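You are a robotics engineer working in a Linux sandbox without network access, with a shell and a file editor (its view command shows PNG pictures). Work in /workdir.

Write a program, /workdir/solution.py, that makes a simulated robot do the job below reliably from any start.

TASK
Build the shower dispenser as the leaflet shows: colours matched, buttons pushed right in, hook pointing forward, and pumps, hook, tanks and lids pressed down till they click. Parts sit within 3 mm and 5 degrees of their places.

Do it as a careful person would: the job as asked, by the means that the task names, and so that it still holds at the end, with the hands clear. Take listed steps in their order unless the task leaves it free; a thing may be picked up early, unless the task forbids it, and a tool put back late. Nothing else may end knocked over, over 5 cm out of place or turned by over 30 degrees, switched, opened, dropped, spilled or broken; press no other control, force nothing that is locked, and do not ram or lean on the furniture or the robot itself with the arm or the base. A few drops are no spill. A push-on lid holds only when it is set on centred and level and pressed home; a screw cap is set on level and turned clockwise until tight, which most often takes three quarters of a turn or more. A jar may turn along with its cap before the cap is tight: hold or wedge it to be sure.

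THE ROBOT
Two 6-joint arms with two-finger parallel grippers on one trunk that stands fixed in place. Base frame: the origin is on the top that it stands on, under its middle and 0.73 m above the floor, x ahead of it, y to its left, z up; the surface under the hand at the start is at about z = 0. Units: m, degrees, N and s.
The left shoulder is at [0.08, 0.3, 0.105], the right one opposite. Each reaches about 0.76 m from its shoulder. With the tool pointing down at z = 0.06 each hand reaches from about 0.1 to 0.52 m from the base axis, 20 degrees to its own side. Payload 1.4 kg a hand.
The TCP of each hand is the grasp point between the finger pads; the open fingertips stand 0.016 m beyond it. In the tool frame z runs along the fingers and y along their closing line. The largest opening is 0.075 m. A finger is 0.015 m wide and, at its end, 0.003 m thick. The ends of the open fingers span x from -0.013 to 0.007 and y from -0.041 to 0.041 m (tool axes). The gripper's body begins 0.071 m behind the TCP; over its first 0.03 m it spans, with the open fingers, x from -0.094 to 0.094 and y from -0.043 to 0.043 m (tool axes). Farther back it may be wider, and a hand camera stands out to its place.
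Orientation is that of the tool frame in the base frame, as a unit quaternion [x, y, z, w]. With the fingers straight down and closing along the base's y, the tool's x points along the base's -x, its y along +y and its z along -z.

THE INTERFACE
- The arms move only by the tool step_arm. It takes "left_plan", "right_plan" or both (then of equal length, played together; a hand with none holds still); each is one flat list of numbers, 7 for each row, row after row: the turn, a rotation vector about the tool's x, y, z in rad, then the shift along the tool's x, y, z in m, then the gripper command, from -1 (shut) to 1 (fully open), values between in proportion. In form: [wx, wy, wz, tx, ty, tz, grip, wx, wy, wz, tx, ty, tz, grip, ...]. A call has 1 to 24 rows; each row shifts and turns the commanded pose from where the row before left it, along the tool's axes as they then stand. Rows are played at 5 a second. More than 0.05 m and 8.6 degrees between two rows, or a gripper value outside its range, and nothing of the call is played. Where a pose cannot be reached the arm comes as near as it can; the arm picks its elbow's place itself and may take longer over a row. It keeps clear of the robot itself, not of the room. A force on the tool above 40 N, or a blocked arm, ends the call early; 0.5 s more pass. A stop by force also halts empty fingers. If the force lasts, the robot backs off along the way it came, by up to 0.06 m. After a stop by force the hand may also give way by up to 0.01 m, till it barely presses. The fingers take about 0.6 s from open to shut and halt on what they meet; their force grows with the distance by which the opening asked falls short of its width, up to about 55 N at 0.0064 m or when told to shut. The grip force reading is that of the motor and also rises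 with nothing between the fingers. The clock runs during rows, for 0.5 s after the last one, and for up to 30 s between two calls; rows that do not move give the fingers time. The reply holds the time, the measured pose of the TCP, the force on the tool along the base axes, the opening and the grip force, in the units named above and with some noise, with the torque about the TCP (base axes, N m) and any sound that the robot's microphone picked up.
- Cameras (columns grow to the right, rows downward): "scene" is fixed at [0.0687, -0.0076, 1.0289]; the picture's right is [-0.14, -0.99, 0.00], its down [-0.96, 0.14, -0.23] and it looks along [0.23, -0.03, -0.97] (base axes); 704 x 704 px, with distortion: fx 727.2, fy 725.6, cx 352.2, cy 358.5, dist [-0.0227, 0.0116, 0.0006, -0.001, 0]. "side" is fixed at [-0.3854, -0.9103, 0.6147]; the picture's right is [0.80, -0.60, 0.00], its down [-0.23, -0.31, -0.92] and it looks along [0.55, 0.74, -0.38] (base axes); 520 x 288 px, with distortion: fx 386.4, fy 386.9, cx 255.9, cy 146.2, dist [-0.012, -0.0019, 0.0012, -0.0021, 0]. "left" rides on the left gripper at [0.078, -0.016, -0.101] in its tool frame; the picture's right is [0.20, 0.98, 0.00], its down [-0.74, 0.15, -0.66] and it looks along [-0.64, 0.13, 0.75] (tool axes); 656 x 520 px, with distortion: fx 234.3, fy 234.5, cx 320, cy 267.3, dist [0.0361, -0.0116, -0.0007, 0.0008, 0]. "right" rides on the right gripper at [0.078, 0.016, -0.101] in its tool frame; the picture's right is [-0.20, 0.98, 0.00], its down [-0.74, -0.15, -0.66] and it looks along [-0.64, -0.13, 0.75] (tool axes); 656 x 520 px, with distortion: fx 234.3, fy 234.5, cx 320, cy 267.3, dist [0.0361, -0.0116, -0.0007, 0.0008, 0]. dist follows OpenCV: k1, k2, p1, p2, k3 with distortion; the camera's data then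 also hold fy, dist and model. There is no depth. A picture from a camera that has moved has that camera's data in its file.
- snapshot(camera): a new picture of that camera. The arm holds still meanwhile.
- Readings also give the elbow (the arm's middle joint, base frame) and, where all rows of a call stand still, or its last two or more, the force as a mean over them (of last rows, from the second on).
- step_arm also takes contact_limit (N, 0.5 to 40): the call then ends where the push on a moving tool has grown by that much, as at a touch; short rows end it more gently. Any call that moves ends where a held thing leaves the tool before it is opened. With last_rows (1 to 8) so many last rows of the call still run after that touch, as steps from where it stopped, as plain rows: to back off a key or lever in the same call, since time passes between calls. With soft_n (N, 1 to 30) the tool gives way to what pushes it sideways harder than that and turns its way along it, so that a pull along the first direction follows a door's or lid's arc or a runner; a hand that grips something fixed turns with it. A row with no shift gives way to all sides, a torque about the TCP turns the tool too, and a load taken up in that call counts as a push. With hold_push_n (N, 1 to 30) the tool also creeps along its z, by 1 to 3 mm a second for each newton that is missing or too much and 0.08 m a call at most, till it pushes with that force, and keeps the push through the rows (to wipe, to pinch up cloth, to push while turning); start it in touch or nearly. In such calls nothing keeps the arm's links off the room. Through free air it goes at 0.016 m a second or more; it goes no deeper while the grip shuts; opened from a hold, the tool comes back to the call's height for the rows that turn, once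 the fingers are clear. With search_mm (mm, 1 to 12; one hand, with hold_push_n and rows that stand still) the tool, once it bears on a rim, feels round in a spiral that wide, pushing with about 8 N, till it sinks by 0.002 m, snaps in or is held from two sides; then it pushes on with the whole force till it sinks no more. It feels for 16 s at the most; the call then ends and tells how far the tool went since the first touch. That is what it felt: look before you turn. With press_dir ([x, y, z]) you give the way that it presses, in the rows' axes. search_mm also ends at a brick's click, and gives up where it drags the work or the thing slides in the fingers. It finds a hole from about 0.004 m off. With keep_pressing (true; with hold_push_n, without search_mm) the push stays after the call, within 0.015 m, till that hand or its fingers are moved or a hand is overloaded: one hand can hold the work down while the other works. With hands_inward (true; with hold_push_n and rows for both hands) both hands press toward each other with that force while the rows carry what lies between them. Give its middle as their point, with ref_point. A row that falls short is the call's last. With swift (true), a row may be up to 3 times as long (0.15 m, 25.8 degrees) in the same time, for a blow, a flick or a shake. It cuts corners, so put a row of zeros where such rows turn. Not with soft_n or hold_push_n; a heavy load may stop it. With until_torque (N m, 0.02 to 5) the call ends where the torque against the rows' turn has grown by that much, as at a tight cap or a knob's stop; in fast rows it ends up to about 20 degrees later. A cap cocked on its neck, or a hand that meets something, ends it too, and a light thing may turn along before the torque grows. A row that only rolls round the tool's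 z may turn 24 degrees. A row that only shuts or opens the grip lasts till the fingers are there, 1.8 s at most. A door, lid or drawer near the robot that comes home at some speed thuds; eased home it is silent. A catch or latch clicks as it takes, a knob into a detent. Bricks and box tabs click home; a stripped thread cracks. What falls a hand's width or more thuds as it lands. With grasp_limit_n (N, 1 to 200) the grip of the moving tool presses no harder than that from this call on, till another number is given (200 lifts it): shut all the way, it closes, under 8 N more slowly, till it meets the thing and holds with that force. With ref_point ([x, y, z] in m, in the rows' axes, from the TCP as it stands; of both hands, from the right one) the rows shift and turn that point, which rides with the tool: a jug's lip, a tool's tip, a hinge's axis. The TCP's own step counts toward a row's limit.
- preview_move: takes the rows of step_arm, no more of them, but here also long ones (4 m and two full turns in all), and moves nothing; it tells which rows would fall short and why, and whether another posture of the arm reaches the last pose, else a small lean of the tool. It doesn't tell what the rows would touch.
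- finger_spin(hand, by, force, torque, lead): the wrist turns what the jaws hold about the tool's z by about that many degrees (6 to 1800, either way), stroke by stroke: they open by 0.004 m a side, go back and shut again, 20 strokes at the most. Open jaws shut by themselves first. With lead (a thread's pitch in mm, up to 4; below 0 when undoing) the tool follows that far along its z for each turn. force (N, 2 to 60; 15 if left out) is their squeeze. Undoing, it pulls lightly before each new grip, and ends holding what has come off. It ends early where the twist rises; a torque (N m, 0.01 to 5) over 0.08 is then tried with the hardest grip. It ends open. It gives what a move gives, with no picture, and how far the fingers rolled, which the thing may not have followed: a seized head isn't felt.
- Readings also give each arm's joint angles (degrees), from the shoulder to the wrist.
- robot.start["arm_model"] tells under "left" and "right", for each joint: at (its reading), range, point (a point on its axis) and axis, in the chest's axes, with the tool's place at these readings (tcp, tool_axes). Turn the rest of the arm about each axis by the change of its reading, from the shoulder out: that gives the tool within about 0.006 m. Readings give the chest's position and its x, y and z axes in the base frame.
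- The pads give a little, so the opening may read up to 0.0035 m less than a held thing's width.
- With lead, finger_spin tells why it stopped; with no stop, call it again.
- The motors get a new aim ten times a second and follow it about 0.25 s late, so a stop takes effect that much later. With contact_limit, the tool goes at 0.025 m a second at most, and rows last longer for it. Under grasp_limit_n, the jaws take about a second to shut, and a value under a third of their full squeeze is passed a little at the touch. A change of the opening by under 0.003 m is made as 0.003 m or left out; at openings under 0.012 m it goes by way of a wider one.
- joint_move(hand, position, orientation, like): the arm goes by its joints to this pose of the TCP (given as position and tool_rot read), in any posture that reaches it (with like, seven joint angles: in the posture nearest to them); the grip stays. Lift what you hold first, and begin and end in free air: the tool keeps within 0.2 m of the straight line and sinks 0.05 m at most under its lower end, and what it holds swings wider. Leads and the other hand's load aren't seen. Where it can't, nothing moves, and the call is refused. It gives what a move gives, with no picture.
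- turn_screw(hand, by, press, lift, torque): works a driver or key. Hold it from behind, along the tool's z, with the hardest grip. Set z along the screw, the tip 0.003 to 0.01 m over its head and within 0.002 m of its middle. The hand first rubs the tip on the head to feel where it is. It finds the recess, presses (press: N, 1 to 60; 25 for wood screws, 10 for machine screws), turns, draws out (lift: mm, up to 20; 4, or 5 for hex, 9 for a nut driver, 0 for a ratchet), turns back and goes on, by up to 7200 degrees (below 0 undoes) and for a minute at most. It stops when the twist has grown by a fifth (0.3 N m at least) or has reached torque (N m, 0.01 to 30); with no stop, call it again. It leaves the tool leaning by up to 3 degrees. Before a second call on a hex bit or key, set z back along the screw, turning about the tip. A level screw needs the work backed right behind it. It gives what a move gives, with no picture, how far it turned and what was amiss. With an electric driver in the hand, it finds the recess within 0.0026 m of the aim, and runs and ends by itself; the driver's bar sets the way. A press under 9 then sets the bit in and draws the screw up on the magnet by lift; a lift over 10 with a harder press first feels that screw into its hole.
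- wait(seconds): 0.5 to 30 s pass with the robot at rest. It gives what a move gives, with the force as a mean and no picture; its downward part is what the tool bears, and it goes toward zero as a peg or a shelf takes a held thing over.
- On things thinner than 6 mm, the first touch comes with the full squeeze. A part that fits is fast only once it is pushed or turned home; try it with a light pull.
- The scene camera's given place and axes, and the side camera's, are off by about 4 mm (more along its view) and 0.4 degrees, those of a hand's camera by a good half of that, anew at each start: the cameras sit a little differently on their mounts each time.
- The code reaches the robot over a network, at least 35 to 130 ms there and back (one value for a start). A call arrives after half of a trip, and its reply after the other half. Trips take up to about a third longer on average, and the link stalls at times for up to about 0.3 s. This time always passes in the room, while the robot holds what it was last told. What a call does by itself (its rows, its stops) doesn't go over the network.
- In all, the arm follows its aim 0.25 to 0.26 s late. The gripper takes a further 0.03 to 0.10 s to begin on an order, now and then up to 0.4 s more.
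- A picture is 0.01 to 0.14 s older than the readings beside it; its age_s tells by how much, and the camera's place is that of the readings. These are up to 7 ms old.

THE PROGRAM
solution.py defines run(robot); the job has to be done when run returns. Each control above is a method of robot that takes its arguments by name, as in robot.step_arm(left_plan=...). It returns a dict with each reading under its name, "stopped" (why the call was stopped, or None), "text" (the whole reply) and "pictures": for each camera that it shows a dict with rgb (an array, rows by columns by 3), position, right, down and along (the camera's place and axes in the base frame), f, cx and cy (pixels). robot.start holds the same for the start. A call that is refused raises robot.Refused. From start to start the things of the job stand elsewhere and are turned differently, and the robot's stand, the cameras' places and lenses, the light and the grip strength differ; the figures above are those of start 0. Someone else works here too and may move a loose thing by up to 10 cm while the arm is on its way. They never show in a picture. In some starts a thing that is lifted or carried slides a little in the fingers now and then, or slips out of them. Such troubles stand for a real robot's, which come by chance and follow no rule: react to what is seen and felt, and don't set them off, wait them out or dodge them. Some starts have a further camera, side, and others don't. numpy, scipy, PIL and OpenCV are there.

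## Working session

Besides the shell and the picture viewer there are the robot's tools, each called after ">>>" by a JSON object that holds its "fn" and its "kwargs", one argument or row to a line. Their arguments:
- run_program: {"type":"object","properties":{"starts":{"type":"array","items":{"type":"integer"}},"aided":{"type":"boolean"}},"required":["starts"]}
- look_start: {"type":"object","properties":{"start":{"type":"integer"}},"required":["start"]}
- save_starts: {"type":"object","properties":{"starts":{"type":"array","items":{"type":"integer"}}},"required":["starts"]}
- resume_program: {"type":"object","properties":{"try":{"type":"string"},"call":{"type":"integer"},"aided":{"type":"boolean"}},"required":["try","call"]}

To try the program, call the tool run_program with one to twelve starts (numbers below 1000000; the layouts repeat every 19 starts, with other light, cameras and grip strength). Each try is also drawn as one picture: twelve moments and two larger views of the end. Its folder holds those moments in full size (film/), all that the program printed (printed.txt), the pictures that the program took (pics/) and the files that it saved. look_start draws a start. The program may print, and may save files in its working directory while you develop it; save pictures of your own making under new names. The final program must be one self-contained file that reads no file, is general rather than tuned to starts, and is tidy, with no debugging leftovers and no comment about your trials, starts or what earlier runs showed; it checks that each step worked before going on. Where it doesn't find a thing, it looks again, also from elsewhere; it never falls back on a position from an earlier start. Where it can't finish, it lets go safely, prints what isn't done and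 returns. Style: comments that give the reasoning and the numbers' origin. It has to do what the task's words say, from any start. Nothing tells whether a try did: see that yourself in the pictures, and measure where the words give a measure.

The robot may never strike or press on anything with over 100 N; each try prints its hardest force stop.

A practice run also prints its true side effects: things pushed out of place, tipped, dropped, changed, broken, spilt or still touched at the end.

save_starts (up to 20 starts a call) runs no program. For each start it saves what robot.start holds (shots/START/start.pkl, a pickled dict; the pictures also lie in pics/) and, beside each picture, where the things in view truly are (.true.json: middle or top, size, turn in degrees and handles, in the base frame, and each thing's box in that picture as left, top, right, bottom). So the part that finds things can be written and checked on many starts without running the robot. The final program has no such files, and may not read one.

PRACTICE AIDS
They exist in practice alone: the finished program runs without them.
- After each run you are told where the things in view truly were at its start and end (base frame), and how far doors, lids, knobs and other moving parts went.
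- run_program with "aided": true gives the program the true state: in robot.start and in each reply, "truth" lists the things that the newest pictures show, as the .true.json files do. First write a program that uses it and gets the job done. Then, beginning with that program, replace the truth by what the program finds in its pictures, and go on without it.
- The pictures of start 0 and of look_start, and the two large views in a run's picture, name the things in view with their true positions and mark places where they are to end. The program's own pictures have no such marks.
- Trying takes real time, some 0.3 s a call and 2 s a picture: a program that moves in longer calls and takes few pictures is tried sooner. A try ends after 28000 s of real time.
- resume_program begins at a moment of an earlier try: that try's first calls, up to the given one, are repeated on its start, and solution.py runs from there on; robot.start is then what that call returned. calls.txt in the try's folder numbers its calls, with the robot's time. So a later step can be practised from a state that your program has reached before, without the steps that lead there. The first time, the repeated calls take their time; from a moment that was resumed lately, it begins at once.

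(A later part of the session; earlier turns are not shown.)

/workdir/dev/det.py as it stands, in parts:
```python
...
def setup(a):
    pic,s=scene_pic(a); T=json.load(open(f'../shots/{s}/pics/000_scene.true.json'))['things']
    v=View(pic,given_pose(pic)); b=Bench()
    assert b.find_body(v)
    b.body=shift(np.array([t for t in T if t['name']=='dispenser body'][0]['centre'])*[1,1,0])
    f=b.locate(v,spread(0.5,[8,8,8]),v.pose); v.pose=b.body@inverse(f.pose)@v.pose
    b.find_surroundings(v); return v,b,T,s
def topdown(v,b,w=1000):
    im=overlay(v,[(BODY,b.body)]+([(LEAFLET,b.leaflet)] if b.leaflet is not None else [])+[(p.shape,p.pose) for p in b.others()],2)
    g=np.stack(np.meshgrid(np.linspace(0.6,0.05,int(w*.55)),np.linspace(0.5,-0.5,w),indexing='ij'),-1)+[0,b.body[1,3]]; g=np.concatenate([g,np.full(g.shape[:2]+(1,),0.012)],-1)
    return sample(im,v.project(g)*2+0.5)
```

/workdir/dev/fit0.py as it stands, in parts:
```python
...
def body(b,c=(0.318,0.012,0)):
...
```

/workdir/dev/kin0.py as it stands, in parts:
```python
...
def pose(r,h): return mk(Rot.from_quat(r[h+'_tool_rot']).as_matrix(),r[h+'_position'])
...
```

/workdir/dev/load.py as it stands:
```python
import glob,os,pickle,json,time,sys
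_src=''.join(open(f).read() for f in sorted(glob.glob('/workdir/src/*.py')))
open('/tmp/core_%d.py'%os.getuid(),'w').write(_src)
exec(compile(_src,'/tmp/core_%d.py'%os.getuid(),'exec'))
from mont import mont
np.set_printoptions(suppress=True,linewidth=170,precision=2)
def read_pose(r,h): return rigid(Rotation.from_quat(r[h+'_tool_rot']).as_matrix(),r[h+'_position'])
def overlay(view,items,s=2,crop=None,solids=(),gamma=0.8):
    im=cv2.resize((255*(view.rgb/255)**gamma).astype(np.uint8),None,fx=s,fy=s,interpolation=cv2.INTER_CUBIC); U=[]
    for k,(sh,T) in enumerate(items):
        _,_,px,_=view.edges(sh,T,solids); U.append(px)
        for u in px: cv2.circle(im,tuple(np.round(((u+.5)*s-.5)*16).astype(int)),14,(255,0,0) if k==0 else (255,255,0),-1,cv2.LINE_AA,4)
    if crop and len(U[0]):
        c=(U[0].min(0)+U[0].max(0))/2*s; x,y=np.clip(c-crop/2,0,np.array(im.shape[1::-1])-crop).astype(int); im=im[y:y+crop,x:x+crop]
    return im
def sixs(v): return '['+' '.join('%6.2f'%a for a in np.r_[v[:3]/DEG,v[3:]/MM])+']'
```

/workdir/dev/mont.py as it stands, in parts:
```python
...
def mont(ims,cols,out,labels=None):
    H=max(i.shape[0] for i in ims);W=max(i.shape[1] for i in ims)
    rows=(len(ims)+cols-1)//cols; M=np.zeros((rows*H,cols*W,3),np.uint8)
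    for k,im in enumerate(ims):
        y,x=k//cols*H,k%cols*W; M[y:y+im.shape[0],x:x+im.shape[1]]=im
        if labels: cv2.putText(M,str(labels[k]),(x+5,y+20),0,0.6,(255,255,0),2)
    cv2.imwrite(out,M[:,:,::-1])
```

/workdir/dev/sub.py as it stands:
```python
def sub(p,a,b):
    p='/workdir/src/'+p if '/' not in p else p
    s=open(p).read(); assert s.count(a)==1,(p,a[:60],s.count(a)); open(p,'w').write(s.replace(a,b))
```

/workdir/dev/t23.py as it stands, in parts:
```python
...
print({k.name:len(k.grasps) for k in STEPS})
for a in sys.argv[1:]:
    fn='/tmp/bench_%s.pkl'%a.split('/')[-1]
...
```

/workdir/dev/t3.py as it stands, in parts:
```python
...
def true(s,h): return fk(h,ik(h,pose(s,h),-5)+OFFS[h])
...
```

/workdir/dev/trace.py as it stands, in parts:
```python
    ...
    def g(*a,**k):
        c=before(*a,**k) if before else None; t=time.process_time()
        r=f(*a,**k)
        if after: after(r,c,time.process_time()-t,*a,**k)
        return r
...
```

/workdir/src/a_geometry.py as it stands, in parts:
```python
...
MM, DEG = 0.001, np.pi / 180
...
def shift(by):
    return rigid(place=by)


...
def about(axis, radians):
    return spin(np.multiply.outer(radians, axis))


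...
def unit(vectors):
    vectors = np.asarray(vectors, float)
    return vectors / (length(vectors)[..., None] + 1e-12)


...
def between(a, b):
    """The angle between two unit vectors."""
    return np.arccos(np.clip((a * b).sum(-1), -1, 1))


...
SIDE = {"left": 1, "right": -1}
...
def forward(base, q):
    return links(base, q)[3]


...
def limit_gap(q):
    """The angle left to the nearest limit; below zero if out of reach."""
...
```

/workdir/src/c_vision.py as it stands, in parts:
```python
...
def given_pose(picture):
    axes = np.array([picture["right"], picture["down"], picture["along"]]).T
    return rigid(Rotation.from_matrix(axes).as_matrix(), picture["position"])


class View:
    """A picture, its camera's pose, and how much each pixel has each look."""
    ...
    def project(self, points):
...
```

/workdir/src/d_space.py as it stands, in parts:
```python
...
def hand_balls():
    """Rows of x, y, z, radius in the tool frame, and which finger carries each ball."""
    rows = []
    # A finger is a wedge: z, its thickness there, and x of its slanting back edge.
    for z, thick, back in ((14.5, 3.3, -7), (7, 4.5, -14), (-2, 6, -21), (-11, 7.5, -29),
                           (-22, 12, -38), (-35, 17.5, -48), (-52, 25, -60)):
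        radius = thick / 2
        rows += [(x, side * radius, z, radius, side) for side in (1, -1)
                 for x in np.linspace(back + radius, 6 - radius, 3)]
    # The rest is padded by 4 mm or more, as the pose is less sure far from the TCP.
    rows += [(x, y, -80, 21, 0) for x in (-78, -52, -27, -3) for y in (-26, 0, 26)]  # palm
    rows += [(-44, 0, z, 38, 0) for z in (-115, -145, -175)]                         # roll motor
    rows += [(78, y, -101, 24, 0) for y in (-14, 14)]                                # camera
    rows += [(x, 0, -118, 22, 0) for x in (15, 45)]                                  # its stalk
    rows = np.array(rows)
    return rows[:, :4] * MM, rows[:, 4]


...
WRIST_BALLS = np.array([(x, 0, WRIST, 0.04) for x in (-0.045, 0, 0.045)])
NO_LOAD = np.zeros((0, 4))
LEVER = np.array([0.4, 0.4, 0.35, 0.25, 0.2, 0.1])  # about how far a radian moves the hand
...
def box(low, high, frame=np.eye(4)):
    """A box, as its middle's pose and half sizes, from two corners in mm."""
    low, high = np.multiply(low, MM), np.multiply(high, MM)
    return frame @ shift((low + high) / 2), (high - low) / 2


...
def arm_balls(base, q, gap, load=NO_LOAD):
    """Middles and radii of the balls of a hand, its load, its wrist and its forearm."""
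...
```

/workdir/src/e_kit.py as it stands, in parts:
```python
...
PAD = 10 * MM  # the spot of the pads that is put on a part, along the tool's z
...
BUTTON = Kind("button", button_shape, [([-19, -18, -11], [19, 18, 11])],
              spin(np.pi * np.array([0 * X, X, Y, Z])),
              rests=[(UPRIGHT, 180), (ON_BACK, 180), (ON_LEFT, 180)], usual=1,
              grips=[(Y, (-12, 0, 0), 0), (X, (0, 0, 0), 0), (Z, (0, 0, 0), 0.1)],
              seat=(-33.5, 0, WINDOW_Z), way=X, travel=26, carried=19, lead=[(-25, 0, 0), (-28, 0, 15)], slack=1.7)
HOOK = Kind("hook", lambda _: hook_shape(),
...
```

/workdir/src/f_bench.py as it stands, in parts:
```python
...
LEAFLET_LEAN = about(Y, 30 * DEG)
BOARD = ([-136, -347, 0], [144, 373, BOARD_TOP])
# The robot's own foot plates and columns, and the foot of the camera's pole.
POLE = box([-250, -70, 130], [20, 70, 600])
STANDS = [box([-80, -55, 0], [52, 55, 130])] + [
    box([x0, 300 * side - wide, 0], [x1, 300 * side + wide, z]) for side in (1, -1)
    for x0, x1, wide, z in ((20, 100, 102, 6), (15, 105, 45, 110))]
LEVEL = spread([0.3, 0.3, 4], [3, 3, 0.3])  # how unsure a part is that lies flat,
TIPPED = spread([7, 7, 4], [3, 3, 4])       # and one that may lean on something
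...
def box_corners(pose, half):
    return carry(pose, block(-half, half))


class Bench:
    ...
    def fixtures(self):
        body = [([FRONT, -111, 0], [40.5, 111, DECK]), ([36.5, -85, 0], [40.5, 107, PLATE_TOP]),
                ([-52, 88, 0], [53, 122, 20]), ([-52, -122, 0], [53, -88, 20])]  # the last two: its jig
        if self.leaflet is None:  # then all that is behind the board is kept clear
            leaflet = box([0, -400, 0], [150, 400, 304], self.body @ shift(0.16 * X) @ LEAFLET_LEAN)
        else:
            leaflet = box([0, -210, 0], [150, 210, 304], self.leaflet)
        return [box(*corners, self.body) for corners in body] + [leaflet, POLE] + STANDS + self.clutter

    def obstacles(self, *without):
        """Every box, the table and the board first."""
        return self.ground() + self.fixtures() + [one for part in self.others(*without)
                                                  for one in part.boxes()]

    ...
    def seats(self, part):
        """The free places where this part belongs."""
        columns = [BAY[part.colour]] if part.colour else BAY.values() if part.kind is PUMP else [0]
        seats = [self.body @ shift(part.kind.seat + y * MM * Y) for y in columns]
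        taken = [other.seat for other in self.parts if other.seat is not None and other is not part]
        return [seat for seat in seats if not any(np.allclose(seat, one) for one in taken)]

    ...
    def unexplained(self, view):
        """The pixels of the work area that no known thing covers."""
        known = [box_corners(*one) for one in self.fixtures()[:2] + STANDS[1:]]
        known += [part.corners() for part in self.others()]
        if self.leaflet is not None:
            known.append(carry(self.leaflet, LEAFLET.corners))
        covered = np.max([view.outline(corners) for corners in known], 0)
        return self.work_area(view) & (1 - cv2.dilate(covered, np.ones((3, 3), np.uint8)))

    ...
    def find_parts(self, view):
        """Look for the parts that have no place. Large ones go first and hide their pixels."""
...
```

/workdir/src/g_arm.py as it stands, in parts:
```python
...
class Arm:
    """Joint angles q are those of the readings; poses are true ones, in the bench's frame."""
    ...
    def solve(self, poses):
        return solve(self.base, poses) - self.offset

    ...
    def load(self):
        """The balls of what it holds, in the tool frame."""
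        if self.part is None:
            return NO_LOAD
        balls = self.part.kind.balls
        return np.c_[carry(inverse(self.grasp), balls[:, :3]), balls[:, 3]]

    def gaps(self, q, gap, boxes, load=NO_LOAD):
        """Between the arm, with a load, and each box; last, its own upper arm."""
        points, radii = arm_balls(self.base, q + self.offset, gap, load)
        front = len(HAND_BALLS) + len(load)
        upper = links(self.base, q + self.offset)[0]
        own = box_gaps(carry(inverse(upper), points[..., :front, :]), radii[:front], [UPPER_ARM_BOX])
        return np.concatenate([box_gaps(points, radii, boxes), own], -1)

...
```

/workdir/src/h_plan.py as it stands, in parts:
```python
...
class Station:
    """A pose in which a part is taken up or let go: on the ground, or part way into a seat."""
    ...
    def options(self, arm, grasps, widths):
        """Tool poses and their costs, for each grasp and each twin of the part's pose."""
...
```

```bash
cd /workdir/dev && python3 - <<'EOF'
import json
for s in range(19):
    T=json.load(open(f'../shots/{s}/pics/000_scene.true.json'))['things']
    print(s,[t['centre'][:2] for t in T if t['name']=='dispenser body'],end='; ')
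EOF
cat > t37.py <<'EOF'
from det import *
class Fake:
    start=pickle.load(open('../shots/0/start.pkl','rb'))
arms=[Arm(Fake,h) for h in SIDE]
b=Bench()
for bx,by in [(0.26,0.0),(0.27,0.06),(0.27,-0.06),(0.30,0.0),(0.33,0.06),(0.36,0),(0.38,0.06)]:
    b.body=shift([bx,by,0]); b.leaflet=b.body@shift(0.178*X)@LEAFLET_LEAN
    for kind in (BUTTON,):
      for p in [p for p in b.parts if p.kind is kind]:
        st=Station(kind,b.seats(p)[0],b.obstacles(p),True); o=[]
        for arm in arms:
            tools,c=st.options(arm,kind.grasps,kind.widths); k=np.unravel_index(c.argmin(),c.shape); t=tools[k]
            if np.isfinite(c[k]):
                q=arm.solve(shift(st.lead[-1])@t); g=arm.gaps(q,0.043,st.boxes)
                o.append('%s %.1f n%d z%s x%s ray %.0f q%s lim %.0f own %.0f'%(arm.hand[0],c[k],np.isfinite(c).sum(),np.round(t[:3,2],1),np.round(t[:3,0],1),between(unit((t@arm.mount)[:3,3]-st.pose[:3,3]),st.out)/DEG,np.round(q/DEG).astype(int),limit_gap(q)/DEG,g[-1]/MM))
        print(bx,by,p.colour,' | '.join(o))
EOF
python3 t37.py
```

```text
0 [[0.318, 0.012]]; 1 [[0.318, -0.038]]; 2 [[0.318, 0.012]]; 3 [[0.318, 0.062]]; 4 [[0.318, 0.012]]; 5 [[0.318, -0.088]]; 6 [[0.268, 0.062]]; 7 [[0.318, 0.012]]; 8 [[0.318, -0.088]]; 9 [[0.268, 0.062]]; 10 [[0.318, -0.088]]; 11 [[0.268, 0.062]]; 12 [[0.318, -0.038]]; 13 [[0.317, 0.012]]; 14 [[0.268, 0.062]]; 15 [[0.317, 0.012]]; 16 [[0.318, -0.188]]; 17 [[0.318, 0.012]]; 18 [[0.268, 0.062]]; 0.26 0.0 blue l 6.8 n1 z[ 0. -0. -1.] x[1. 0. 0.] ray 120 q[-76  -7 126  62   0 104] lim 14 own 107 | r 5.9 n2 z[ 0. -0. -1.] x[1. 0. 0.] ray 121 q[ 81  25  88  67   0 -99] lim 19 own 181
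0.26 0.0 pink l 6.1 n2 z[ 0. -0. -1.] x[1. 0. 0.] ray 120 q[-79   6 112  62   0 101] lim 17 own 162 | r 6.1 n2 z[ 0. -0. -1.] x[1. 0. 0.] ray 121 q[  80   12  106   62    0 -100] lim 18 own 175
0.26 0.0 green l 5.9 n2 z[ 0. -0. -1.] x[1. 0. 0.] ray 120 q[-81  20  96  65   0  99] lim 19 own 182 | r 6.5 n1 z[ 0. -0. -1.] x[1. 0. 0.] ray 121 q[  77   -2  121   61    0 -103] lim 15 own 131
0.27 0.06 blue l 1.7 n3 z[ 0.8  0.  -0.6] x[-0.6  0.  -0.8] ray 7 q[-89 -22 143  57 -50 -88] lim 20 own 37 | r 1.6 n5 z[ 0.6  0.  -0.8] x[-0.8  0.  -0.6] ray 15 q[86 38 71 68 40 85] lim 20 own 184
0.27 0.06 pink l 5.5 n1 z[ 0.2 -0.  -1. ] x[1.  0.  0.2] ray 110 q[-81  -7 128  58 -10  99] lim 19 own 110 | r 5.1 n3 z[ 0.2 -0.  -1. ] x[1.  0.  0.2] ray 111 q[ 84  24  92  63  10 -96] lim 22 own 185
0.27 0.06 green l 5.2 n2 z[ 0.2 -0.  -1. ] x[1.  0.  0.2] ray 110 q[-83   7 114  58 -10  97] lim 21 own 167 | r 5.2 n3 z[ 0.2 -0.  -1. ] x[1.  0.  0.2] ray 111 q[ 83  10 110  59  10 -97] lim 21 own 174
0.27 -0.06 blue l 5.2 n2 z[ 0.2 -0.  -1. ] x[1.  0.  0.2] ray 110 q[-83   5 116  58 -10  97] lim 21 own 161 | r 5.2 n3 z[ 0.2 -0.  -1. ] x[1.  0.  0.2] ray 111 q[ 83  12 108  59  10 -97] lim 21 own 177
0.27 -0.06 pink l 5.1 n3 z[ 0.2 -0.  -1. ] x[1.  0.  0.2] ray 110 q[-84  18 100  61 -10  96] lim 22 own 183 | r 5.4 n2 z[ 0.2 -0.  -1. ] x[1.  0.  0.2] ray 111 q[ 82  -1 123  57  10 -98] lim 20 own 135
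0.27 -0.06 green l 1.6 n5 z[ 0.6  0.  -0.8] x[-0.8  0.  -0.6] ray 15 q[-86  32  81  64 -40 -84] lim 24 own 186 | r 1.5 n4 z[ 0.8  0.  -0.6] x[-0.6  0.  -0.8] ray 7 q[ 89 -15 139  55  50  88] lim 25 own 66
0.3 0.0 blue l 4.1 n2 z[ 0.5 -0.  -0.9] x[0.9 0.  0.5] ray 90 q[-86  -6 135  48 -30  94] lim 24 own 103 | r 4.1 n5 z[ 0.5 -0.  -0.9] x[0.9 0.  0.5] ray 90 q[ 88  26  97  56  30 -92] lim 26 own 191
0.3 0.0 pink l 4.3 n3 z[ 0.5 -0.  -0.9] x[0.9 0.  0.5] ray 90 q[-87   8 121  49 -30  93] lim 25 own 162 | r 4.3 n4 z[ 0.5 -0.  -0.9] x[0.9 0.  0.5] ray 90 q[ 87  14 115  50  30 -93] lim 25 own 175
0.3 0.0 green l 4.2 n4 z[ 0.5 -0.  -0.9] x[0.9 0.  0.5] ray 90 q[-88  21 104  53 -30  93] lim 25 own 188 | r 4.4 n3 z[ 0.5 -0.  -0.9] x[0.9 0.  0.5] ray 90 q[ 87   0 130  48  30 -94] lim 24 own 131
0.33 0.06 blue l 1.6 n3 z[ 0.8  0.  -0.6] x[-0.6  0.  -0.8] ray 7 q[-69 -26 147  36 -46 -59] lim 22 own 49 | r 1.4 n8 z[ 0.8  0.  -0.6] x[-0.6  0.  -0.8] ray 7 q[82 37 76 57 49 77] lim 29 own 194
0.33 0.06 pink l 1.4 n5 z[ 0.8  0.  -0.6] x[-0.6  0.  -0.8] ray 7 q[-74  -9 135  36 -48 -66] lim 30 own 113 | r 1.4 n7 z[ 0.8  0.  -0.6] x[-0.6  0.  -0.8] ray 7 q[80 23 98 47 49 75] lim 29 own 200
0.33 0.06 green l 1.4 n5 z[ 0.8  0.  -0.6] x[-0.6  0.  -0.8] ray 7 q[-78   6 120  40 -48 -71] lim 30 own 175 | r 1.4 n6 z[ 0.8  0.  -0.6] x[-0.6  0.  -0.8] ray 7 q[ 78  10 116  41  49  72] lim 29 own 183
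0.36 0 blue l 1.4 n3 z[ 0.8  0.  -0.6] x[-0.6  0.  -0.8] ray 7 q[-67  -9 136  28 -45 -57] lim 33 own 117 | r 1.4 n8 z[ 0.8  0.  -0.6] x[-0.6  0.  -0.8] ray 7 q[76 24 97 43 48 69] lim 30 own 204
0.36 0 pink l 1.4 n4 z[ 0.8  0.  -0.6] x[-0.6  0.  -0.8] ray 7 q[-72   5 122  33 -47 -63] lim 31 own 180 | r 1.4 n5 z[ 0.8  0.  -0.6] x[-0.6  0.  -0.8] ray 7 q[ 73  11 115  35  47  65] lim 31 own 191
0.36 0 green l 1.4 n7 z[ 0.8  0.  -0.6] x[-0.6  0.  -0.8] ray 7 q[-75  19 105  40 -48 -67] lim 30 own 202 | r 1.4 n3 z[ 0.8  0.  -0.6] x[-0.6  0.  -0.8] ray 7 q[ 69  -3 130  30  46  60] lim 32 own 145
0.38 0.06 blue l 1.4 n3 z[ 0.8  0.  -0.6] x[-0.6  0.  -0.8] ray 7 q[-55 -22 146  21 -39 -43] lim 27 own 67 | r 1.4 n8 z[ 0.8  0.  -0.6] x[-0.6  0.  -0.8] ray 7 q[75 38 76 50 48 68] lim 30 own 201
0.38 0.06 pink l 1.4 n3 z[ 0.8  0.  -0.6] x[-0.6  0.  -0.8] ray 7 q[-63  -7 134  24 -43 -52] lim 35 own 128 | r 1.4 n7 z[ 0.8  0.  -0.6] x[-0.6  0.  -0.8] ray 7 q[73 24 98 39 47 65] lim 31 own 207
0.38 0.06 green l 1.4 n3 z[ 0.8  0.  -0.6] x[-0.6  0.  -0.8] ray 7 q[-69   7 120  30 -46 -59] lim 32 own 186 | r 1.4 n3 z[ 0.8  0.  -0.6] x[-0.6  0.  -0.8] ray 7 q[ 70  10 116  31  46  60] lim 32 own 194
```

```bash
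cd /workdir/dev && cat > t38.py <<'EOF'
from det import *
ims=[]
for s in (0,6):
  st=pickle.load(open(f'../shots/{s}/start.pkl','rb'))
  for cam in ('side','scene'):
    if cam not in st['pictures']: continue
    pic=st['pictures'][cam]; v=View(pic,given_pose(pic)); k=3
    im=cv2.resize((255*(v.rgb/255)**0.7).astype(np.uint8),None,fx=k,fy=k,interpolation=cv2.INTER_CUBIC)
    for bx in (POLE,STANDS[0]):
        c=box_corners(*bx)
        for i,j in itertools.combinations(range(8),2):
            if bin(i^j).count('1')==1:
                u=v.project(np.linspace(c[i],c[j],10))*k+1
                cv2.polylines(im,[np.round(u).astype(np.int32)],False,(255,0,0),1)
    c=v.project(np.array([0,0,0.15]))*k; x,y=np.clip(c-350,0,np.array(im.shape[1::-1])-700).astype(int); ims.append(im[y:y+700,x:x+700])
mont(ims[:2],2,'../v/a.png',['a','b'])
EOF
python3 t38.py
```

```text
(no output)
```

View /workdir/v/a.png

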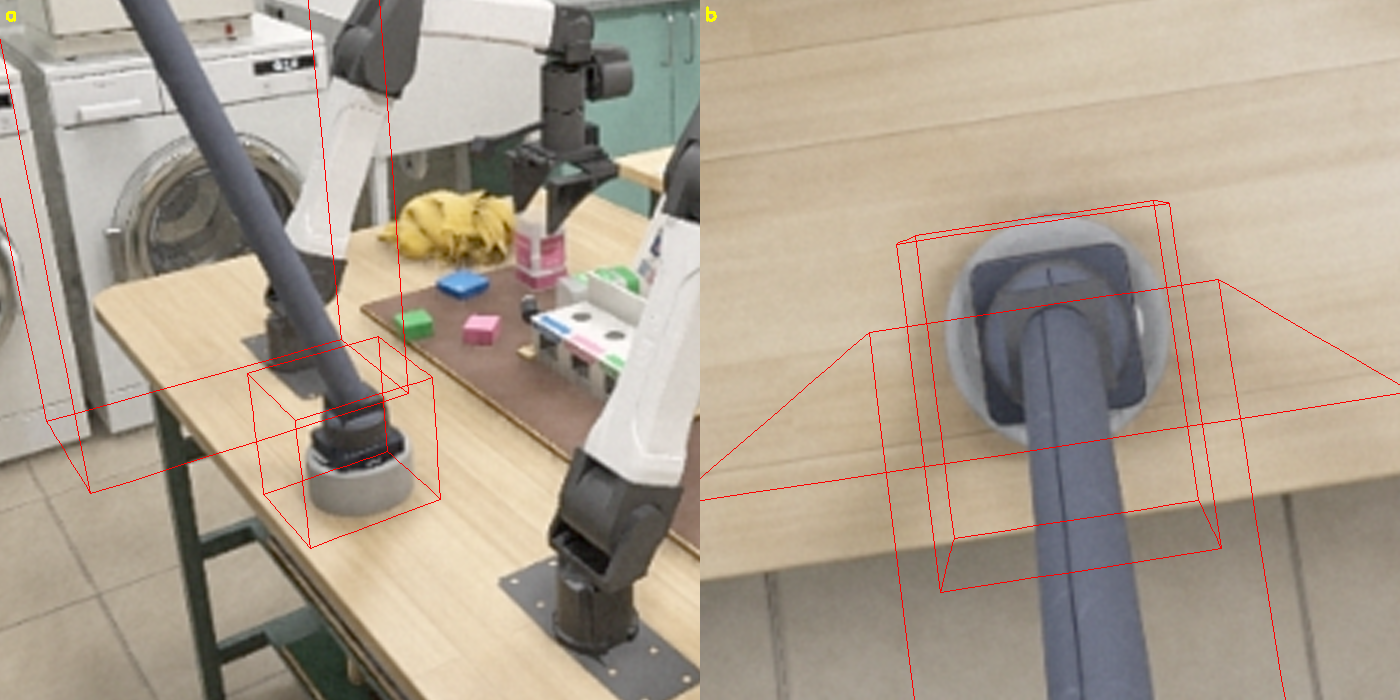

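```bash
cd /workdir/dev && cat > t39.py <<'EOF'
from det import *
import re
class Fake:
    start=pickle.load(open('../shots/0/start.pkl','rb'))
arms={h:Arm(Fake,h) for h in SIDE}
D=pickle.load(open('../runs/013_start19/prev.pkl','rb'))
print(D[0][2][:300]); 
bad=[d for d in D if 'short' in d[2] and 'body' in d[2]]; print(len(D),len(bad)); print(bad[0][2][:600])
new=[box([-50,-50,0],[50,50,45]),box([-38,-38,0],[38,38,110]),box([-25,-25,0],[25,25,700],shift(0.08*Z)@about(Y,-25*DEG))]
rows=[]
for h,qs,txt in D:
    a=arms[h]; g=a.gaps(qs,0.075,[POLE,STANDS[0]]+new+STANDS[1:]).min(0)/MM
    if g[:2].min()<10 and g[5:].min()>15: rows.append((g[2:5].min(),g[:2].min(),'BAD' if 'body' in txt else 'ok',np.round(forward(a.stand,qs[-1])[:3,3],2),g[2:5].argmin()))
for r in sorted(rows,key=lambda r:r[0]): print('%.0f %.0f'%r[:2],*r[2:],end=' | ')
EOF
python3 t39.py
```

```text
every row is in reach
420 31
right hand would fall short: row 23, 24 (row 23: the arm would meet the robot's body; short by 0.012 m and 4.0 degrees; no clear posture reaches the last pose from here; it does with the tool turned by [-18.0, 24.0, -6.0] degrees about the base axes)
-4 -25 ok [0.13 0.14 0.16] 1 | -2 -16 ok [0.1  0.02 0.08] 1 | -1 -20 ok [0.09 0.08 0.08] 1 | -1 -22 ok [0.13 0.08 0.09] 1 | 0 -25 ok [ 0.11 -0.06  0.04] 1 | 0 -24 ok [0.09 0.1  0.03] 1 | 1 -21 ok [0.08 0.06 0.05] 1 | 2 -12 ok [0.08 0.01 0.06] 1 | 2 -1 ok [0.09 0.02 0.04] 0 | 6 -9 ok [ 0.13 -0.13  0.07] 1 | 6 1 ok [0.16 0.12 0.07] 0 | 7 -8 ok [ 0.11 -0.04  0.05] 1 | 7 -9 ok [0.2  0.16 0.05] 1 | 12 -28 ok [ 0.09 -0.04  0.09] 2 | 13 -19 ok [ 0.18 -0.09  0.19] 2 | 16 -4 ok [0.09 0.19 0.08] 0 | 17 -19 BAD [0.11 0.19 0.06] 1 | 17 -6 ok [0.16 0.01 0.08] 1 | 17 -3 ok [ 0.12 -0.03  0.06] 1 | 17 -1 ok [ 0.09 -0.16  0.05] 1 | 19 -10 ok [0.14 0.05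 0.1 ] 1 | 19 -24 ok [0.13 0.1  0.09] 1 | 20 -3 ok [ 0.11 -0.07  0.08] 1 | 20 -9 ok [0.08 0.1  0.1 ] 1 | 22 10 ok [0.11 0.04 0.03] 0 | 25 1 ok [0.08 0.2  0.12] 1 | 25 2 ok [0.14 0.   0.1 ] 1 | 30 6 ok [0.08 0.05 0.11] 1 | 31 -28 ok [ 0.1  -0.02  0.14] 2 | 32 -22 ok [0.09 0.14 0.13] 2 | 32 -28 ok [0.11 0.11 0.17] 2 | 33 -43 ok [ 0.1 -0.1  0.2] 2 | 33 -13 ok [0.08 0.05 0.18] 1 | 35 -10 ok [0.1  0.01 0.15] 1 | 36 -17 ok [ 0.13 -0.07  0.14] 2 | 37 -7 ok [0.08 0.03 0.18] 2 | 37 -4 ok [ 0.11 -0.04  0.11] 2 | 39 -16 ok [0.1  0.08 0.12] 2 | 43 7 ok [0.18 0.2  0.1 ] 1 | 43 4 ok [ 0.2  -0.07  0.06] 1 | 43 -2 ok [ 0.14 -0.06  0.13] 1 | 47 -7 ok [ 0.09 -0.01  0.18] 1 | 49 5 ok [0.12 0.05 0.11] 2 | 51 -27 ok [ 0.09 -0.08  0.19] 2 | 52 -14 ok [0.12 0.09 0.13] 2 | 55 4 ok [0.11 0.04 0.11] 1 | 55 -20 ok [0.08 0.14 0.06] 1 | 56 -11 ok [ 0.11 -0.17  0.18] 2 | 57 -4 ok [0.2  0.11 0.1 ] 1 | 57 5 ok [0.12 0.03 0.13] 1 | 58 6 ok [0.11 0.   0.14] 1 | 58 -13 ok [0.09 0.09 0.19] 2 | 60 -28 ok [ 0.13 -0.12  0.15] 2 | 63 -3 ok [0.14 0.14 0.18] 2 | 64 1 ok [0.11 0.08 0.19] 2 | 65 -4 ok [0.09 0.01 0.18] 1 | 86 6 ok [0.1  0.16 0.16] 2 | 96 9 ok [0.2  0.18 0.13] 2 | 
```

```bash
cd /workdir/dev && python3 - <<'EOF'
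from sub import sub
sub('f_bench.py','''# The robot's own foot plates and columns, and the foot of the camera's pole.
POLE = box([-250, -70, 130], [20, 70, 600])
STANDS = [box([-80, -55, 0], [52, 55, 130])] + [
    box([x0, 300 * side - wide, 0], [x1, 300 * side + wide, z]) for side in (1, -1)
    for x0, x1, wide, z in ((20, 100, 102, 6), (15, 105, 45, 110))]
''','''# The scene camera's pole, which leans back from its foot, and the arms' foot plates and columns.
POLE = [box([-50, -50, 0], [50, 50, 45]), box([-40, -40, 0], [40, 40, 110]),
        box([-30, -30, 0], [30, 30, 700], shift(0.08 * Z) @ about(Y, -25 * DEG))]
STANDS = [box([x0, 300 * side - wide, 0], [x1, 300 * side + wide, z]) for side in (1, -1)
          for x0, x1, wide, z in ((20, 100, 102, 6), (15, 105, 45, 110))]
''')
sub('f_bench.py','[leaflet, POLE] + STANDS','[leaflet] + POLE + STANDS')
sub('f_bench.py','STANDS[1:]]','STANDS]')
EOF
python3 t37.py | head -12 | cut -c1-230
```

```text
0.26 0.0 blue l 5.3 n2 z[ 0.2 -0.  -1. ] x[1.  0.  0.2] ray 110 q[-83  -8 129  58 -10  97] lim 21 own 105 | r 5.0 n3 z[ 0.2 -0.  -1. ] x[1.  0.  0.2] ray 111 q[ 86  25  91  64  10 -94] lim 24 own 184
0.26 0.0 pink l 5.1 n3 z[ 0.2 -0.  -1. ] x[1.  0.  0.2] ray 110 q[-85   6 115  58 -10  95] lim 23 own 164 | r 5.1 n3 z[ 0.2 -0.  -1. ] x[1.  0.  0.2] ray 111 q[ 85  11 109  59  10 -95] lim 23 own 175
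0.26 0.0 green l 5.0 n3 z[ 0.2 -0.  -1. ] x[1.  0.  0.2] ray 110 q[-86  19  99  61 -10  94] lim 24 own 183 | r 5.2 n2 z[ 0.2 -0.  -1. ] x[1.  0.  0.2] ray 111 q[ 84  -3 124  58  10 -96] lim 22 own 130
0.27 0.06 blue l 1.7 n7 z[ 0.8  0.  -0.6] x[-0.6  0.  -0.8] ray 7 q[-89 -22 143  57 -50 -88] lim 20 own 37 | r 1.4 n10 z[ 0.8  0.  -0.6] x[-0.6  0.  -0.8] ray 7 q[90 39 73 68 50 89] lim 20 own 184
0.27 0.06 pink l 4.5 n2 z[ 0.3 -0.  -0.9] x[0.9 0.  0.3] ray 100 q[-88  -6 131  55 -20  92] lim 26 own 108 | r 4.4 n4 z[ 0.3 -0.  -0.9] x[0.9 0.  0.3] ray 100 q[ 89  25  95  60  20 -91] lim 27 own 187
0.27 0.06 green l 4.4 n3 z[ 0.3 -0.  -0.9] x[0.9 0.  0.3] ray 100 q[-88   7 117  55 -20  92] lim 26 own 165 | r 4.4 n4 z[ 0.3 -0.  -0.9] x[0.9 0.  0.3] ray 100 q[ 88  11 113  56  20 -92] lim 26 own 173
0.27 -0.06 blue l 4.4 n3 z[ 0.3 -0.  -0.9] x[0.9 0.  0.3] ray 100 q[-88   6 119  55 -20  92] lim 26 own 161 | r 4.4 n4 z[ 0.3 -0.  -0.9] x[0.9 0.  0.3] ray 100 q[ 88  13 111  56  20 -92] lim 26 own 176
0.27 -0.06 pink l 4.4 n4 z[ 0.3 -0.  -0.9] x[0.9 0.  0.3] ray 100 q[-89  19 102  58 -20  92] lim 26 own 184 | r 4.5 n3 z[ 0.3 -0.  -0.9] x[0.9 0.  0.3] ray 100 q[ 88  -1 126  54  20 -92] lim 26 own 134
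0.27 -0.06 green l 1.4 n9 z[ 0.8  0.  -0.6] x[-0.6  0.  -0.8] ray 7 q[-89  33  83  64 -50 -89] lim 24 own 186 | r 1.5 n6 z[ 0.8  0.  -0.6] x[-0.6  0.  -0.8] ray 7 q[ 89 -15 139  55  50  88] lim 25 own 66
0.3 0.0 blue l 1.4 n5 z[ 0.8  0.  -0.6] x[-0.6  0.  -0.8] ray 7 q[-81  -9 134  45 -49 -77] lim 29 own 106 | r 1.4 n8 z[ 0.8  0.  -0.6] x[-0.6  0.  -0.8] ray 7 q[85 24 96 54 50 82] lim 28 own 194
0.3 0.0 pink l 1.6 n6 z[ 0.6  0.  -0.8] x[-0.8  0.  -0.6] ray 15 q[-78   5 117  48 -39 -75] lim 39 own 172 | r 1.6 n7 z[ 0.6  0.  -0.8] x[-0.8  0.  -0.6] ray 15 q[ 79  10 111  50  39  76] lim 38 own 182
0.3 0.0 green l 1.6 n7 z[ 0.6  0.  -0.8] x[-0.8  0.  -0.6] ray 15 q[-80  18 101  53 -39 -77] lim 35 own 192 | r 1.6 n6 z[ 0.6  0.  -0.8] x[-0.8  0.  -0.6] ray 15 q[ 76  -4 126  47  39  72] lim 37 own 133
```

```bash
cd /workdir/dev && python3 - <<'EOF'
from sub import sub
sub('e_kit.py','lead=[(-25, 0, 0), (-28, 0, 15)]','lead=[(-17, 0, 0), (-17, 0, 25)]')
EOF
sed -i 's/for bx,by in .*/for bx,by in [(0.262,0.062),(0.268,0.062),(0.275,0.062),(0.318,-0.188)]:/' t37.py; python3 t37.py | head -12 | cut -c1-230; sed -i 's/^for a in sys.argv\[1:\]:/for a in sys.argv[1:]:/' t23.py; python3 t23.py ../runs/006_start6 | grep button
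```

```text
0.262 0.062 blue l 1.8 n8 z[ 0.8  0.  -0.6] x[-0.6  0.  -0.8] ray 7 q[-88 -24 142  59 -50 -86] lim 19 own 39 | r 1.5 n10 z[ 0.8  0.  -0.6] x[-0.6  0.  -0.8] ray 7 q[89 39 70 69 50 89] lim 19 own 182
0.262 0.062 pink l 4.4 n3 z[ 0.3 -0.  -0.9] x[0.9 0.  0.3] ray 100 q[-87  -8 130  57 -20  93] lim 25 own 107 | r 4.4 n4 z[ 0.3 -0.  -0.9] x[0.9 0.  0.3] ray 100 q[ 88  24  93  62  20 -92] lim 26 own 185
0.262 0.062 green l 4.4 n4 z[ 0.3 -0.  -0.9] x[0.9 0.  0.3] ray 100 q[-88   6 116  57 -20  92] lim 26 own 165 | r 4.4 n4 z[ 0.3 -0.  -0.9] x[0.9 0.  0.3] ray 100 q[ 88  11 111  58  20 -92] lim 26 own 174
0.268 0.062 blue l 1.8 n7 z[ 0.8  0.  -0.6] x[-0.6  0.  -0.8] ray 7 q[-85 -25 142  57 -50 -83] lim 19 own 39 | r 1.5 n10 z[ 0.8  0.  -0.6] x[-0.6  0.  -0.8] ray 7 q[88 39 71 68 50 87] lim 20 own 184
0.268 0.062 pink l 4.1 n3 z[ 0.5 -0.  -0.9] x[0.9 0.  0.5] ray 90 q[-92  -5 133  54 -30  88] lim 30 own 103 | r 4.1 n5 z[ 0.5 -0.  -0.9] x[0.9 0.  0.5] ray 90 q[ 91  26  95  60  30 -89] lim 28 own 188
0.268 0.062 green l 4.4 n3 z[ 0.3 -0.  -0.9] x[0.9 0.  0.3] ray 100 q[-86   6 116  56 -20  94] lim 24 own 165 | r 4.4 n4 z[ 0.3 -0.  -0.9] x[0.9 0.  0.3] ray 100 q[ 87  11 111  57  20 -93] lim 25 own 174
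0.275 0.062 blue l 1.7 n7 z[ 0.8  0.  -0.6] x[-0.6  0.  -0.8] ray 7 q[-83 -25 143  54 -49 -79] lim 20 own 39 | r 1.4 n10 z[ 0.8  0.  -0.6] x[-0.6  0.  -0.8] ray 7 q[87 39 71 67 50 86] lim 21 own 185
0.275 0.062 pink l 3.9 n3 z[ 0.5 -0.  -0.9] x[0.9 0.  0.5] ray 90 q[-90  -6 133  53 -30  90] lim 28 own 104 | r 3.8 n5 z[ 0.5 -0.  -0.9] x[0.9 0.  0.5] ray 90 q[ 90  26  95  59  30 -90] lim 28 own 188
0.275 0.062 green l 3.8 n4 z[ 0.5 -0.  -0.9] x[0.9 0.  0.5] ray 90 q[-90   8 119  53 -30  90] lim 28 own 163 | r 3.9 n4 z[ 0.5 -0.  -0.9] x[0.9 0.  0.5] ray 90 q[ 90  13 113  54  30 -90] lim 28 own 173
0.318 -0.188 blue l 1.4 n9 z[ 0.8  0.  -0.6] x[-0.6  0.  -0.8] ray 7 q[-81  31  84  55 -49 -77] lim 29 own 195 | r 1.4 n5 z[ 0.8  0.  -0.6] x[-0.6  0.  -0.8] ray 7 q[ 72 -19 140  38  47  63] lim 27 own 71
0.318 -0.188 pink l 1.4 n7 z[ 0.8  0.  -0.6] x[-0.6  0.  -0.8] ray 7 q[-82  48  56  68 -49 -78] lim 20 own 192 | r 2.4 n3 z[ 0.8  0.  -0.6] x[-0.6  0.  -0.8] ray 7 q[ 63 -39 151  40  43  52] lim 15 own 19
0.318 -0.188 green 
{'pump': 42, 'button': 72, 'hook': 214, 'tank': 127, 'lid': 36}
  pink button   7.3 r w38 lean 30->30 stage(0.17 0.10 up[0 0 1]) | 4.8 r w36 lean 20->20y ray 100    press 1.9/55 1.6/55 1.8s
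  blue button   NOWAY    press 1.6/50 1.3/50 0.9s
  green button  8.0 r w36 lean 40->40 stage(0.17 0.10 up[0 0 1]) | 4.8 l w36 lean 20->20y ray 100    press 2.0/45 2.0/45 1.8s
```

```bash
cd /workdir/dev && python3 - <<'EOF'
from sub import sub
sub('d_space.py','''    rows += [(78, y, -101, 24, 0) for y in (-14, 14)]                                # camera
    rows += [(x, 0, -118, 22, 0) for x in (15, 45)]                                  # its stalk
''','''    rows += [(x, 0, -118, 22, 0) for x in (15, 45)]                                  # camera's stalk
''')
sub('g_arm.py','''        points, radii = arm_balls(''','''        load = np.vstack([load, [*self.mount[:3, 3], CAMERA_RADIUS]])
        points, radii = arm_balls(''')
sub('d_space.py','NO_LOAD = ','CAMERA_RADIUS = 26 * MM\nNO_LOAD = ')
sub('f_bench.py','(15, 105, 45, 110)','(22, 98, 38, 100)')
EOF
sed -i 's/for bx,by in .*/for bx,by in [(0.268,0.062),(0.318,-0.088),(0.318,-0.138),(0.312,-0.188),(0.318,-0.188),(0.325,-0.195)]:/' t37.py; python3 t37.py | cut -c1-230; python3 - <<'EOF'
from det import *
ims=[]
for a in ('../runs/006_start6','16'):
    v,b,T,s=setup(a); b.find_parts(v); ims.append(topdown(v,b,900))
mont(ims,1,'../v/a.png',[6,16])
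EOF
```

```text
0.268 0.062 blue l 1.8 n6 z[ 0.8  0.  -0.6] x[-0.6  0.  -0.8] ray 7 q[-85 -25 142  57 -50 -83] lim 19 own 41 | r 1.5 n9 z[ 0.8  0.  -0.6] x[-0.6  0.  -0.8] ray 7 q[88 39 71 68 50 87] lim 20 own 184
0.268 0.062 pink l 4.1 n3 z[ 0.5 -0.  -0.9] x[0.9 0.  0.5] ray 90 q[-92  -5 133  54 -30  88] lim 30 own 103 | r 1.4 n7 z[ 0.8  0.  -0.6] x[-0.6  0.  -0.8] ray 7 q[88 24 94 60 50 87] lim 28 own 189
0.268 0.062 green l 4.4 n3 z[ 0.3 -0.  -0.9] x[0.9 0.  0.3] ray 100 q[-86   6 116  56 -20  94] lim 24 own 165 | r 4.4 n4 z[ 0.3 -0.  -0.9] x[0.9 0.  0.3] ray 100 q[ 87  11 111  57  20 -93] lim 25 own 174
0.318 -0.088 blue l 1.4 n6 z[ 0.8  0.  -0.6] x[-0.6  0.  -0.8] ray 7 q[-79   9 114  44 -49 -73] lim 29 own 184 | r 1.4 n6 z[ 0.8  0.  -0.6] x[-0.6  0.  -0.8] ray 7 q[ 78   4 119  42  48  71] lim 30 own 175
0.318 -0.088 pink l 1.4 n7 z[ 0.8  0.  -0.6] x[-0.6  0.  -0.8] ray 7 q[-81  23  96  50 -49 -75] lim 29 own 198 | r 1.4 n4 z[ 0.8  0.  -0.6] x[-0.6  0.  -0.8] ray 7 q[ 74 -10 133  39  48  67] lim 30 own 126
0.318 -0.088 green l 1.4 n8 z[ 0.8  0.  -0.6] x[-0.6  0.  -0.8] ray 7 q[-82  38  73  60 -49 -77] lim 28 own 192 | r 1.5 n4 z[ 0.8  0.  -0.6] x[-0.6  0.  -0.8] ray 7 q[ 69 -27 145  39  46  59] lim 22 own 61
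0.318 -0.138 blue l 1.4 n7 z[ 0.8  0.  -0.6] x[-0.6  0.  -0.8] ray 7 q[-80  20 100  48 -49 -75] lim 29 own 197 | r 1.4 n5 z[ 0.8  0.  -0.6] x[-0.6  0.  -0.8] ray 7 q[ 75  -7 131  39  48  68] lim 30 own 140
0.318 -0.138 pink l 1.4 n9 z[ 0.8  0.  -0.6] x[-0.6  0.  -0.8] ray 7 q[-82  34  79  57 -49 -77] lim 29 own 193 | r 1.5 n4 z[ 0.8  0.  -0.6] x[-0.6  0.  -0.8] ray 7 q[ 70 -23 143  38  46  61] lim 24 own 76
0.318 -0.138 green l 1.6 n5 z[ 0.8  0.  -0.6] x[-0.6  0.  -0.8] ray 7 q[-83  53  47  72 -49 -79] lim 15 own 192 | r 3.1 n2 z[ 0.8  0.  -0.6] x[-0.6  0.  -0.8] ray 7 q[ 61 -43 152  41  42  49] lim 13 own 10
0.312 -0.188 blue l 1.4 n8 z[ 0.8  0.  -0.6] x[-0.6  0.  -0.8] ray 7 q[-82  31  84  56 -49 -78] lim 29 own 194 | r 1.4 n4 z[ 0.8  0.  -0.6] x[-0.6  0.  -0.8] ray 7 q[ 73 -19 140  40  47  65] lim 26 own 88
0.312 -0.188 pink l 1.5 n7 z[ 0.8  0.  -0.6] x[-0.6  0.  -0.8] ray 7 q[-83  48  56  68 -50 -79] lim 20 own 191 | r 2.3 n2 z[ 0.8  0.  -0.6] x[-0.6  0.  -0.8] ray 7 q[ 66 -39 150  42  44  55] lim 15 own 22
0.312 -0.188 green 
0.318 -0.188 blue l 1.4 n8 z[ 0.8  0.  -0.6] x[-0.6  0.  -0.8] ray 7 q[-81  31  84  55 -49 -77] lim 29 own 195 | r 1.4 n4 z[ 0.8  0.  -0.6] x[-0.6  0.  -0.8] ray 7 q[ 72 -19 140  38  47  63] lim 27 own 91
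0.318 -0.188 pink l 1.4 n7 z[ 0.8  0.  -0.6] x[-0.6  0.  -0.8] ray 7 q[-82  48  56  68 -49 -78] lim 20 own 192 | r 2.2 n2 z[ 0.8  0.  -0.6] x[-0.6  0.  -0.8] ray 7 q[ 63 -39 151  40  43  52] lim 15 own 23
0.318 -0.188 green 
0.325 -0.195 blue l 1.4 n9 z[ 0.8  0.  -0.6] x[-0.6  0.  -0.8] ray 7 q[-81  32  82  55 -49 -75] lim 29 own 195 | r 1.4 n4 z[ 0.8  0.  -0.6] x[-0.6  0.  -0.8] ray 7 q[ 69 -21 142  36  46  59] lim 26 own 85
0.325 -0.195 pink l 1.5 n5 z[ 0.8  0.  -0.6] x[-0.6  0.  -0.8] ray 7 q[-82  50  52  69 -49 -77] lim 19 own 193 | r 2.4 n2 z[ 0.8  0.  -0.6] x[-0.6  0.  -0.8] ray 7 q[ 59 -40 152  38  41  47] lim 15 own 19
0.325 -0.195 green 
```

View /workdir/v/a.png

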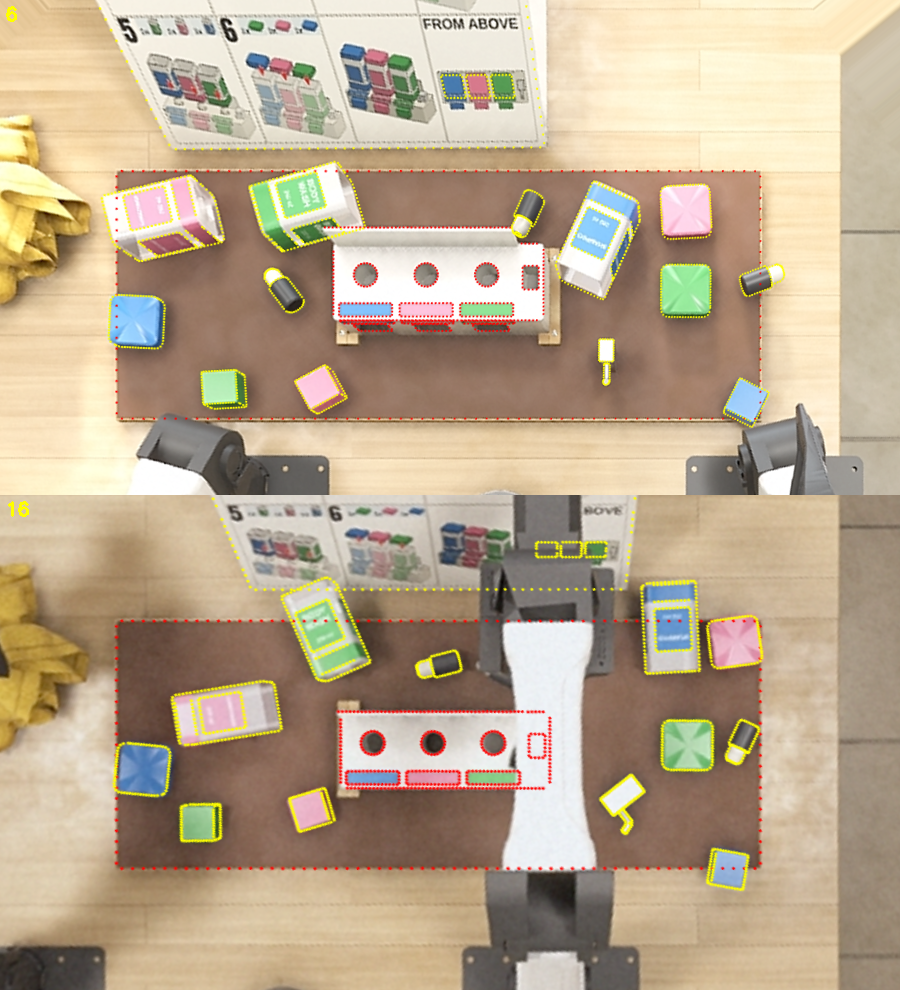

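```bash
cd /workdir/dev && cat > t40.py <<'EOF'
from det import *
class Fake:
    start=pickle.load(open('../shots/0/start.pkl','rb'))
arms=[Arm(Fake,h) for h in SIDE]
b=Bench(); b.body=shift([0.318,-0.188,0]); b.leaflet=b.body@shift(0.178*X)@LEAFLET_LEAN
p=[p for p in b.parts if p.name=='green button'][0]; seat=b.seats(p)[0]; boxes=b.obstacles(p)
arm=arms[1]
for pt in ((-12,0,0),(-14,0,5)):
  for lean in (0,10,20,25,30,35,40,50):
    tool=shift(np.array(pt)*MM)@about(Y,np.pi-lean*DEG)@shift(-PAD*Z)
    ds=np.arange(-17,27); T=shift((ds-26)[:,None]*MM*X)@seat@tool; q=arm.solve(T); g=arm.gaps(q,0.043,boxes)/MM
    ok=g[:,2]>1.5
    print(pt,lean,'maxdepth',ds[ok].max(),'own@-17,15: %.0f %.0f'%(g[0,-1],g[32,-1]),'stand %.0f'%g[0,3:-1].min(),'lim %.0f'%(limit_gap(q[0])/DEG),np.round(q[0]/DEG))
EOF
python3 t40.py; rm /tmp/bench_*; python3 t23.py ../runs/006_start6 | grep button;  cd ..; grep -h "out of reach\|robot's body" runs/01[24]*/trace.txt | cut -c1-200 | head -20
```

```text
(-12, 0, 0) 0 maxdepth 0 own@-17,15: 16 41 stand 33 lim 30 [ 16.  -8. 130.  58.   0.  16.]
(-12, 0, 0) 10 maxdepth 4 own@-17,15: 1 28 stand 35 lim 25 [ 19. -19. 137.  52.   3.  18.]
(-12, 0, 0) 20 maxdepth 11 own@-17,15: -19 9 stand 20 lim 20 [ 22. -29. 144.  47.   7.  21.]
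(-12, 0, 0) 25 maxdepth 15 own@-17,15: -30 -2 stand 15 lim 17 [ 24. -35. 147.  45.  10.  22.]
(-12, 0, 0) 30 maxdepth 16 own@-17,15: -21 -9 stand 14 lim 14 [ 27. -40. 150.  43.  13.  24.]
(-12, 0, 0) 35 maxdepth 18 own@-17,15: -22 -1 stand 13 lim 12 [ 30. -46. 154.  41.  17.  26.]
(-12, 0, 0) 40 maxdepth 20 own@-17,15: -18 -4 stand 6 lim 9 [ 34. -51. 157.  40.  21.  27.]
(-12, 0, 0) 50 maxdepth 20 own@-17,15: -6 10 stand 1 lim 5 [ 44. -62. 163.  38.  32.  32.]
(-14, 0, 5) 0 maxdepth 2 own@-17,15: 15 40 stand 37 lim 28 [ 16.  -9. 129.  60.   0.  16.]
(-14, 0, 5) 10 maxdepth 12 own@-17,15: 1 27 stand 37 lim 25 [ 19. -19. 136.  54.   3.  18.]
(-14, 0, 5) 20 maxdepth 15 own@-17,15: -18 9 stand 21 lim 19 [ 22. -30. 143.  49.   7.  21.]
(-14, 0, 5) 25 maxdepth 17 own@-17,15: -29 -2 stand 15 lim 16 [ 25. -35. 146.  46.  10.  23.]
(-14, 0, 5) 30 maxdepth 18 own@-17,15: -26 -12 stand 13 lim 14 [ 27. -41. 149.  44.  13.  24.]
(-14, 0, 5) 35 maxdepth 20 own@-17,15: -20 -5 stand 13 lim 11 [ 31. -46. 153.  43.  17.  26.]
(-14, 0, 5) 40 maxdepth 22 own@-17,15: -22 -6 stand 7 lim 9 [ 35. -52. 156.  41.  22.  28.]
(-14, 0, 5) 50 maxdepth 22 own@-17,15: -10 6 stand 1 lim 5 [ 45. -62. 162.  40.  33.  33.]
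{'pump': 42, 'button': 72, 'hook': 214, 'tank': 127, 'lid': 36}
  pink button   4.6 r w36 lean 20->20 stage(0.17 0.01 up[0 0 1]) | 2.2 r w36 lean 40->40y ray 15    press 1.9/55 1.6/55 1.0s
  blue button   NOWAY    press 1.6/50 1.3/50 0.9s
  green button  7.8 r w36 lean 40->40 stage(0.17 0.10 up[0 0 1]) | 4.8 l w36 lean 20->20y ray 100    press 2.0/45 2.0/45 1.9s
 177  444.9   TEXT right hand out of reach, approached as far as the arm can: row 7 (row 7: the arm would meet the robot's body; short by 0.007 m and 0.0 degrees)
 180  449.6 TROUBLE the right arm was stopped: out of reach
 184  454.9   TEXT right hand out of reach, approached as far as the arm can: row 6 (row 6: the arm would meet the robot's body; short by 0.003 m and 0.0 degrees)
 187  459.4 TROUBLE the right arm was stopped: out of reach
 191  464.9   TEXT right hand out of reach, approached as far as the arm can: row 7 (row 7: the arm would meet the robot's body; short by 0.004 m and 0.0 degrees)
 194  469.6 TROUBLE the right arm was stopped: out of reach
 198  474.8   TEXT right hand out of reach, approached as far as the arm can: row 6 (row 6: the arm would meet the robot's body; short by 0.004 m and 0.0 degrees)
    raise Trouble(f"the {self.hand} arm was stopped: {reply['stopped'] or 'out of reach'}")
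<run_path>.Trouble: the right arm was stopped: out of reach
 475 1072.9   TEXT left hand out of reach, approached as far as the arm can: row 3 (row 3: the arm would meet the robot's body; short by 0.006 m and 2.0 degrees)
 478 1075.9 TROUBLE the left arm was stopped (out of reach)
 175  428.3   TEXT right hand out of reach, approached as far as the arm can: row 8 (row 8: the arm would meet the robot's body; short by 0.004 m and 0.0 degrees)
 178  431.7 TROUBLE the right arm was stopped (out of reach)
```

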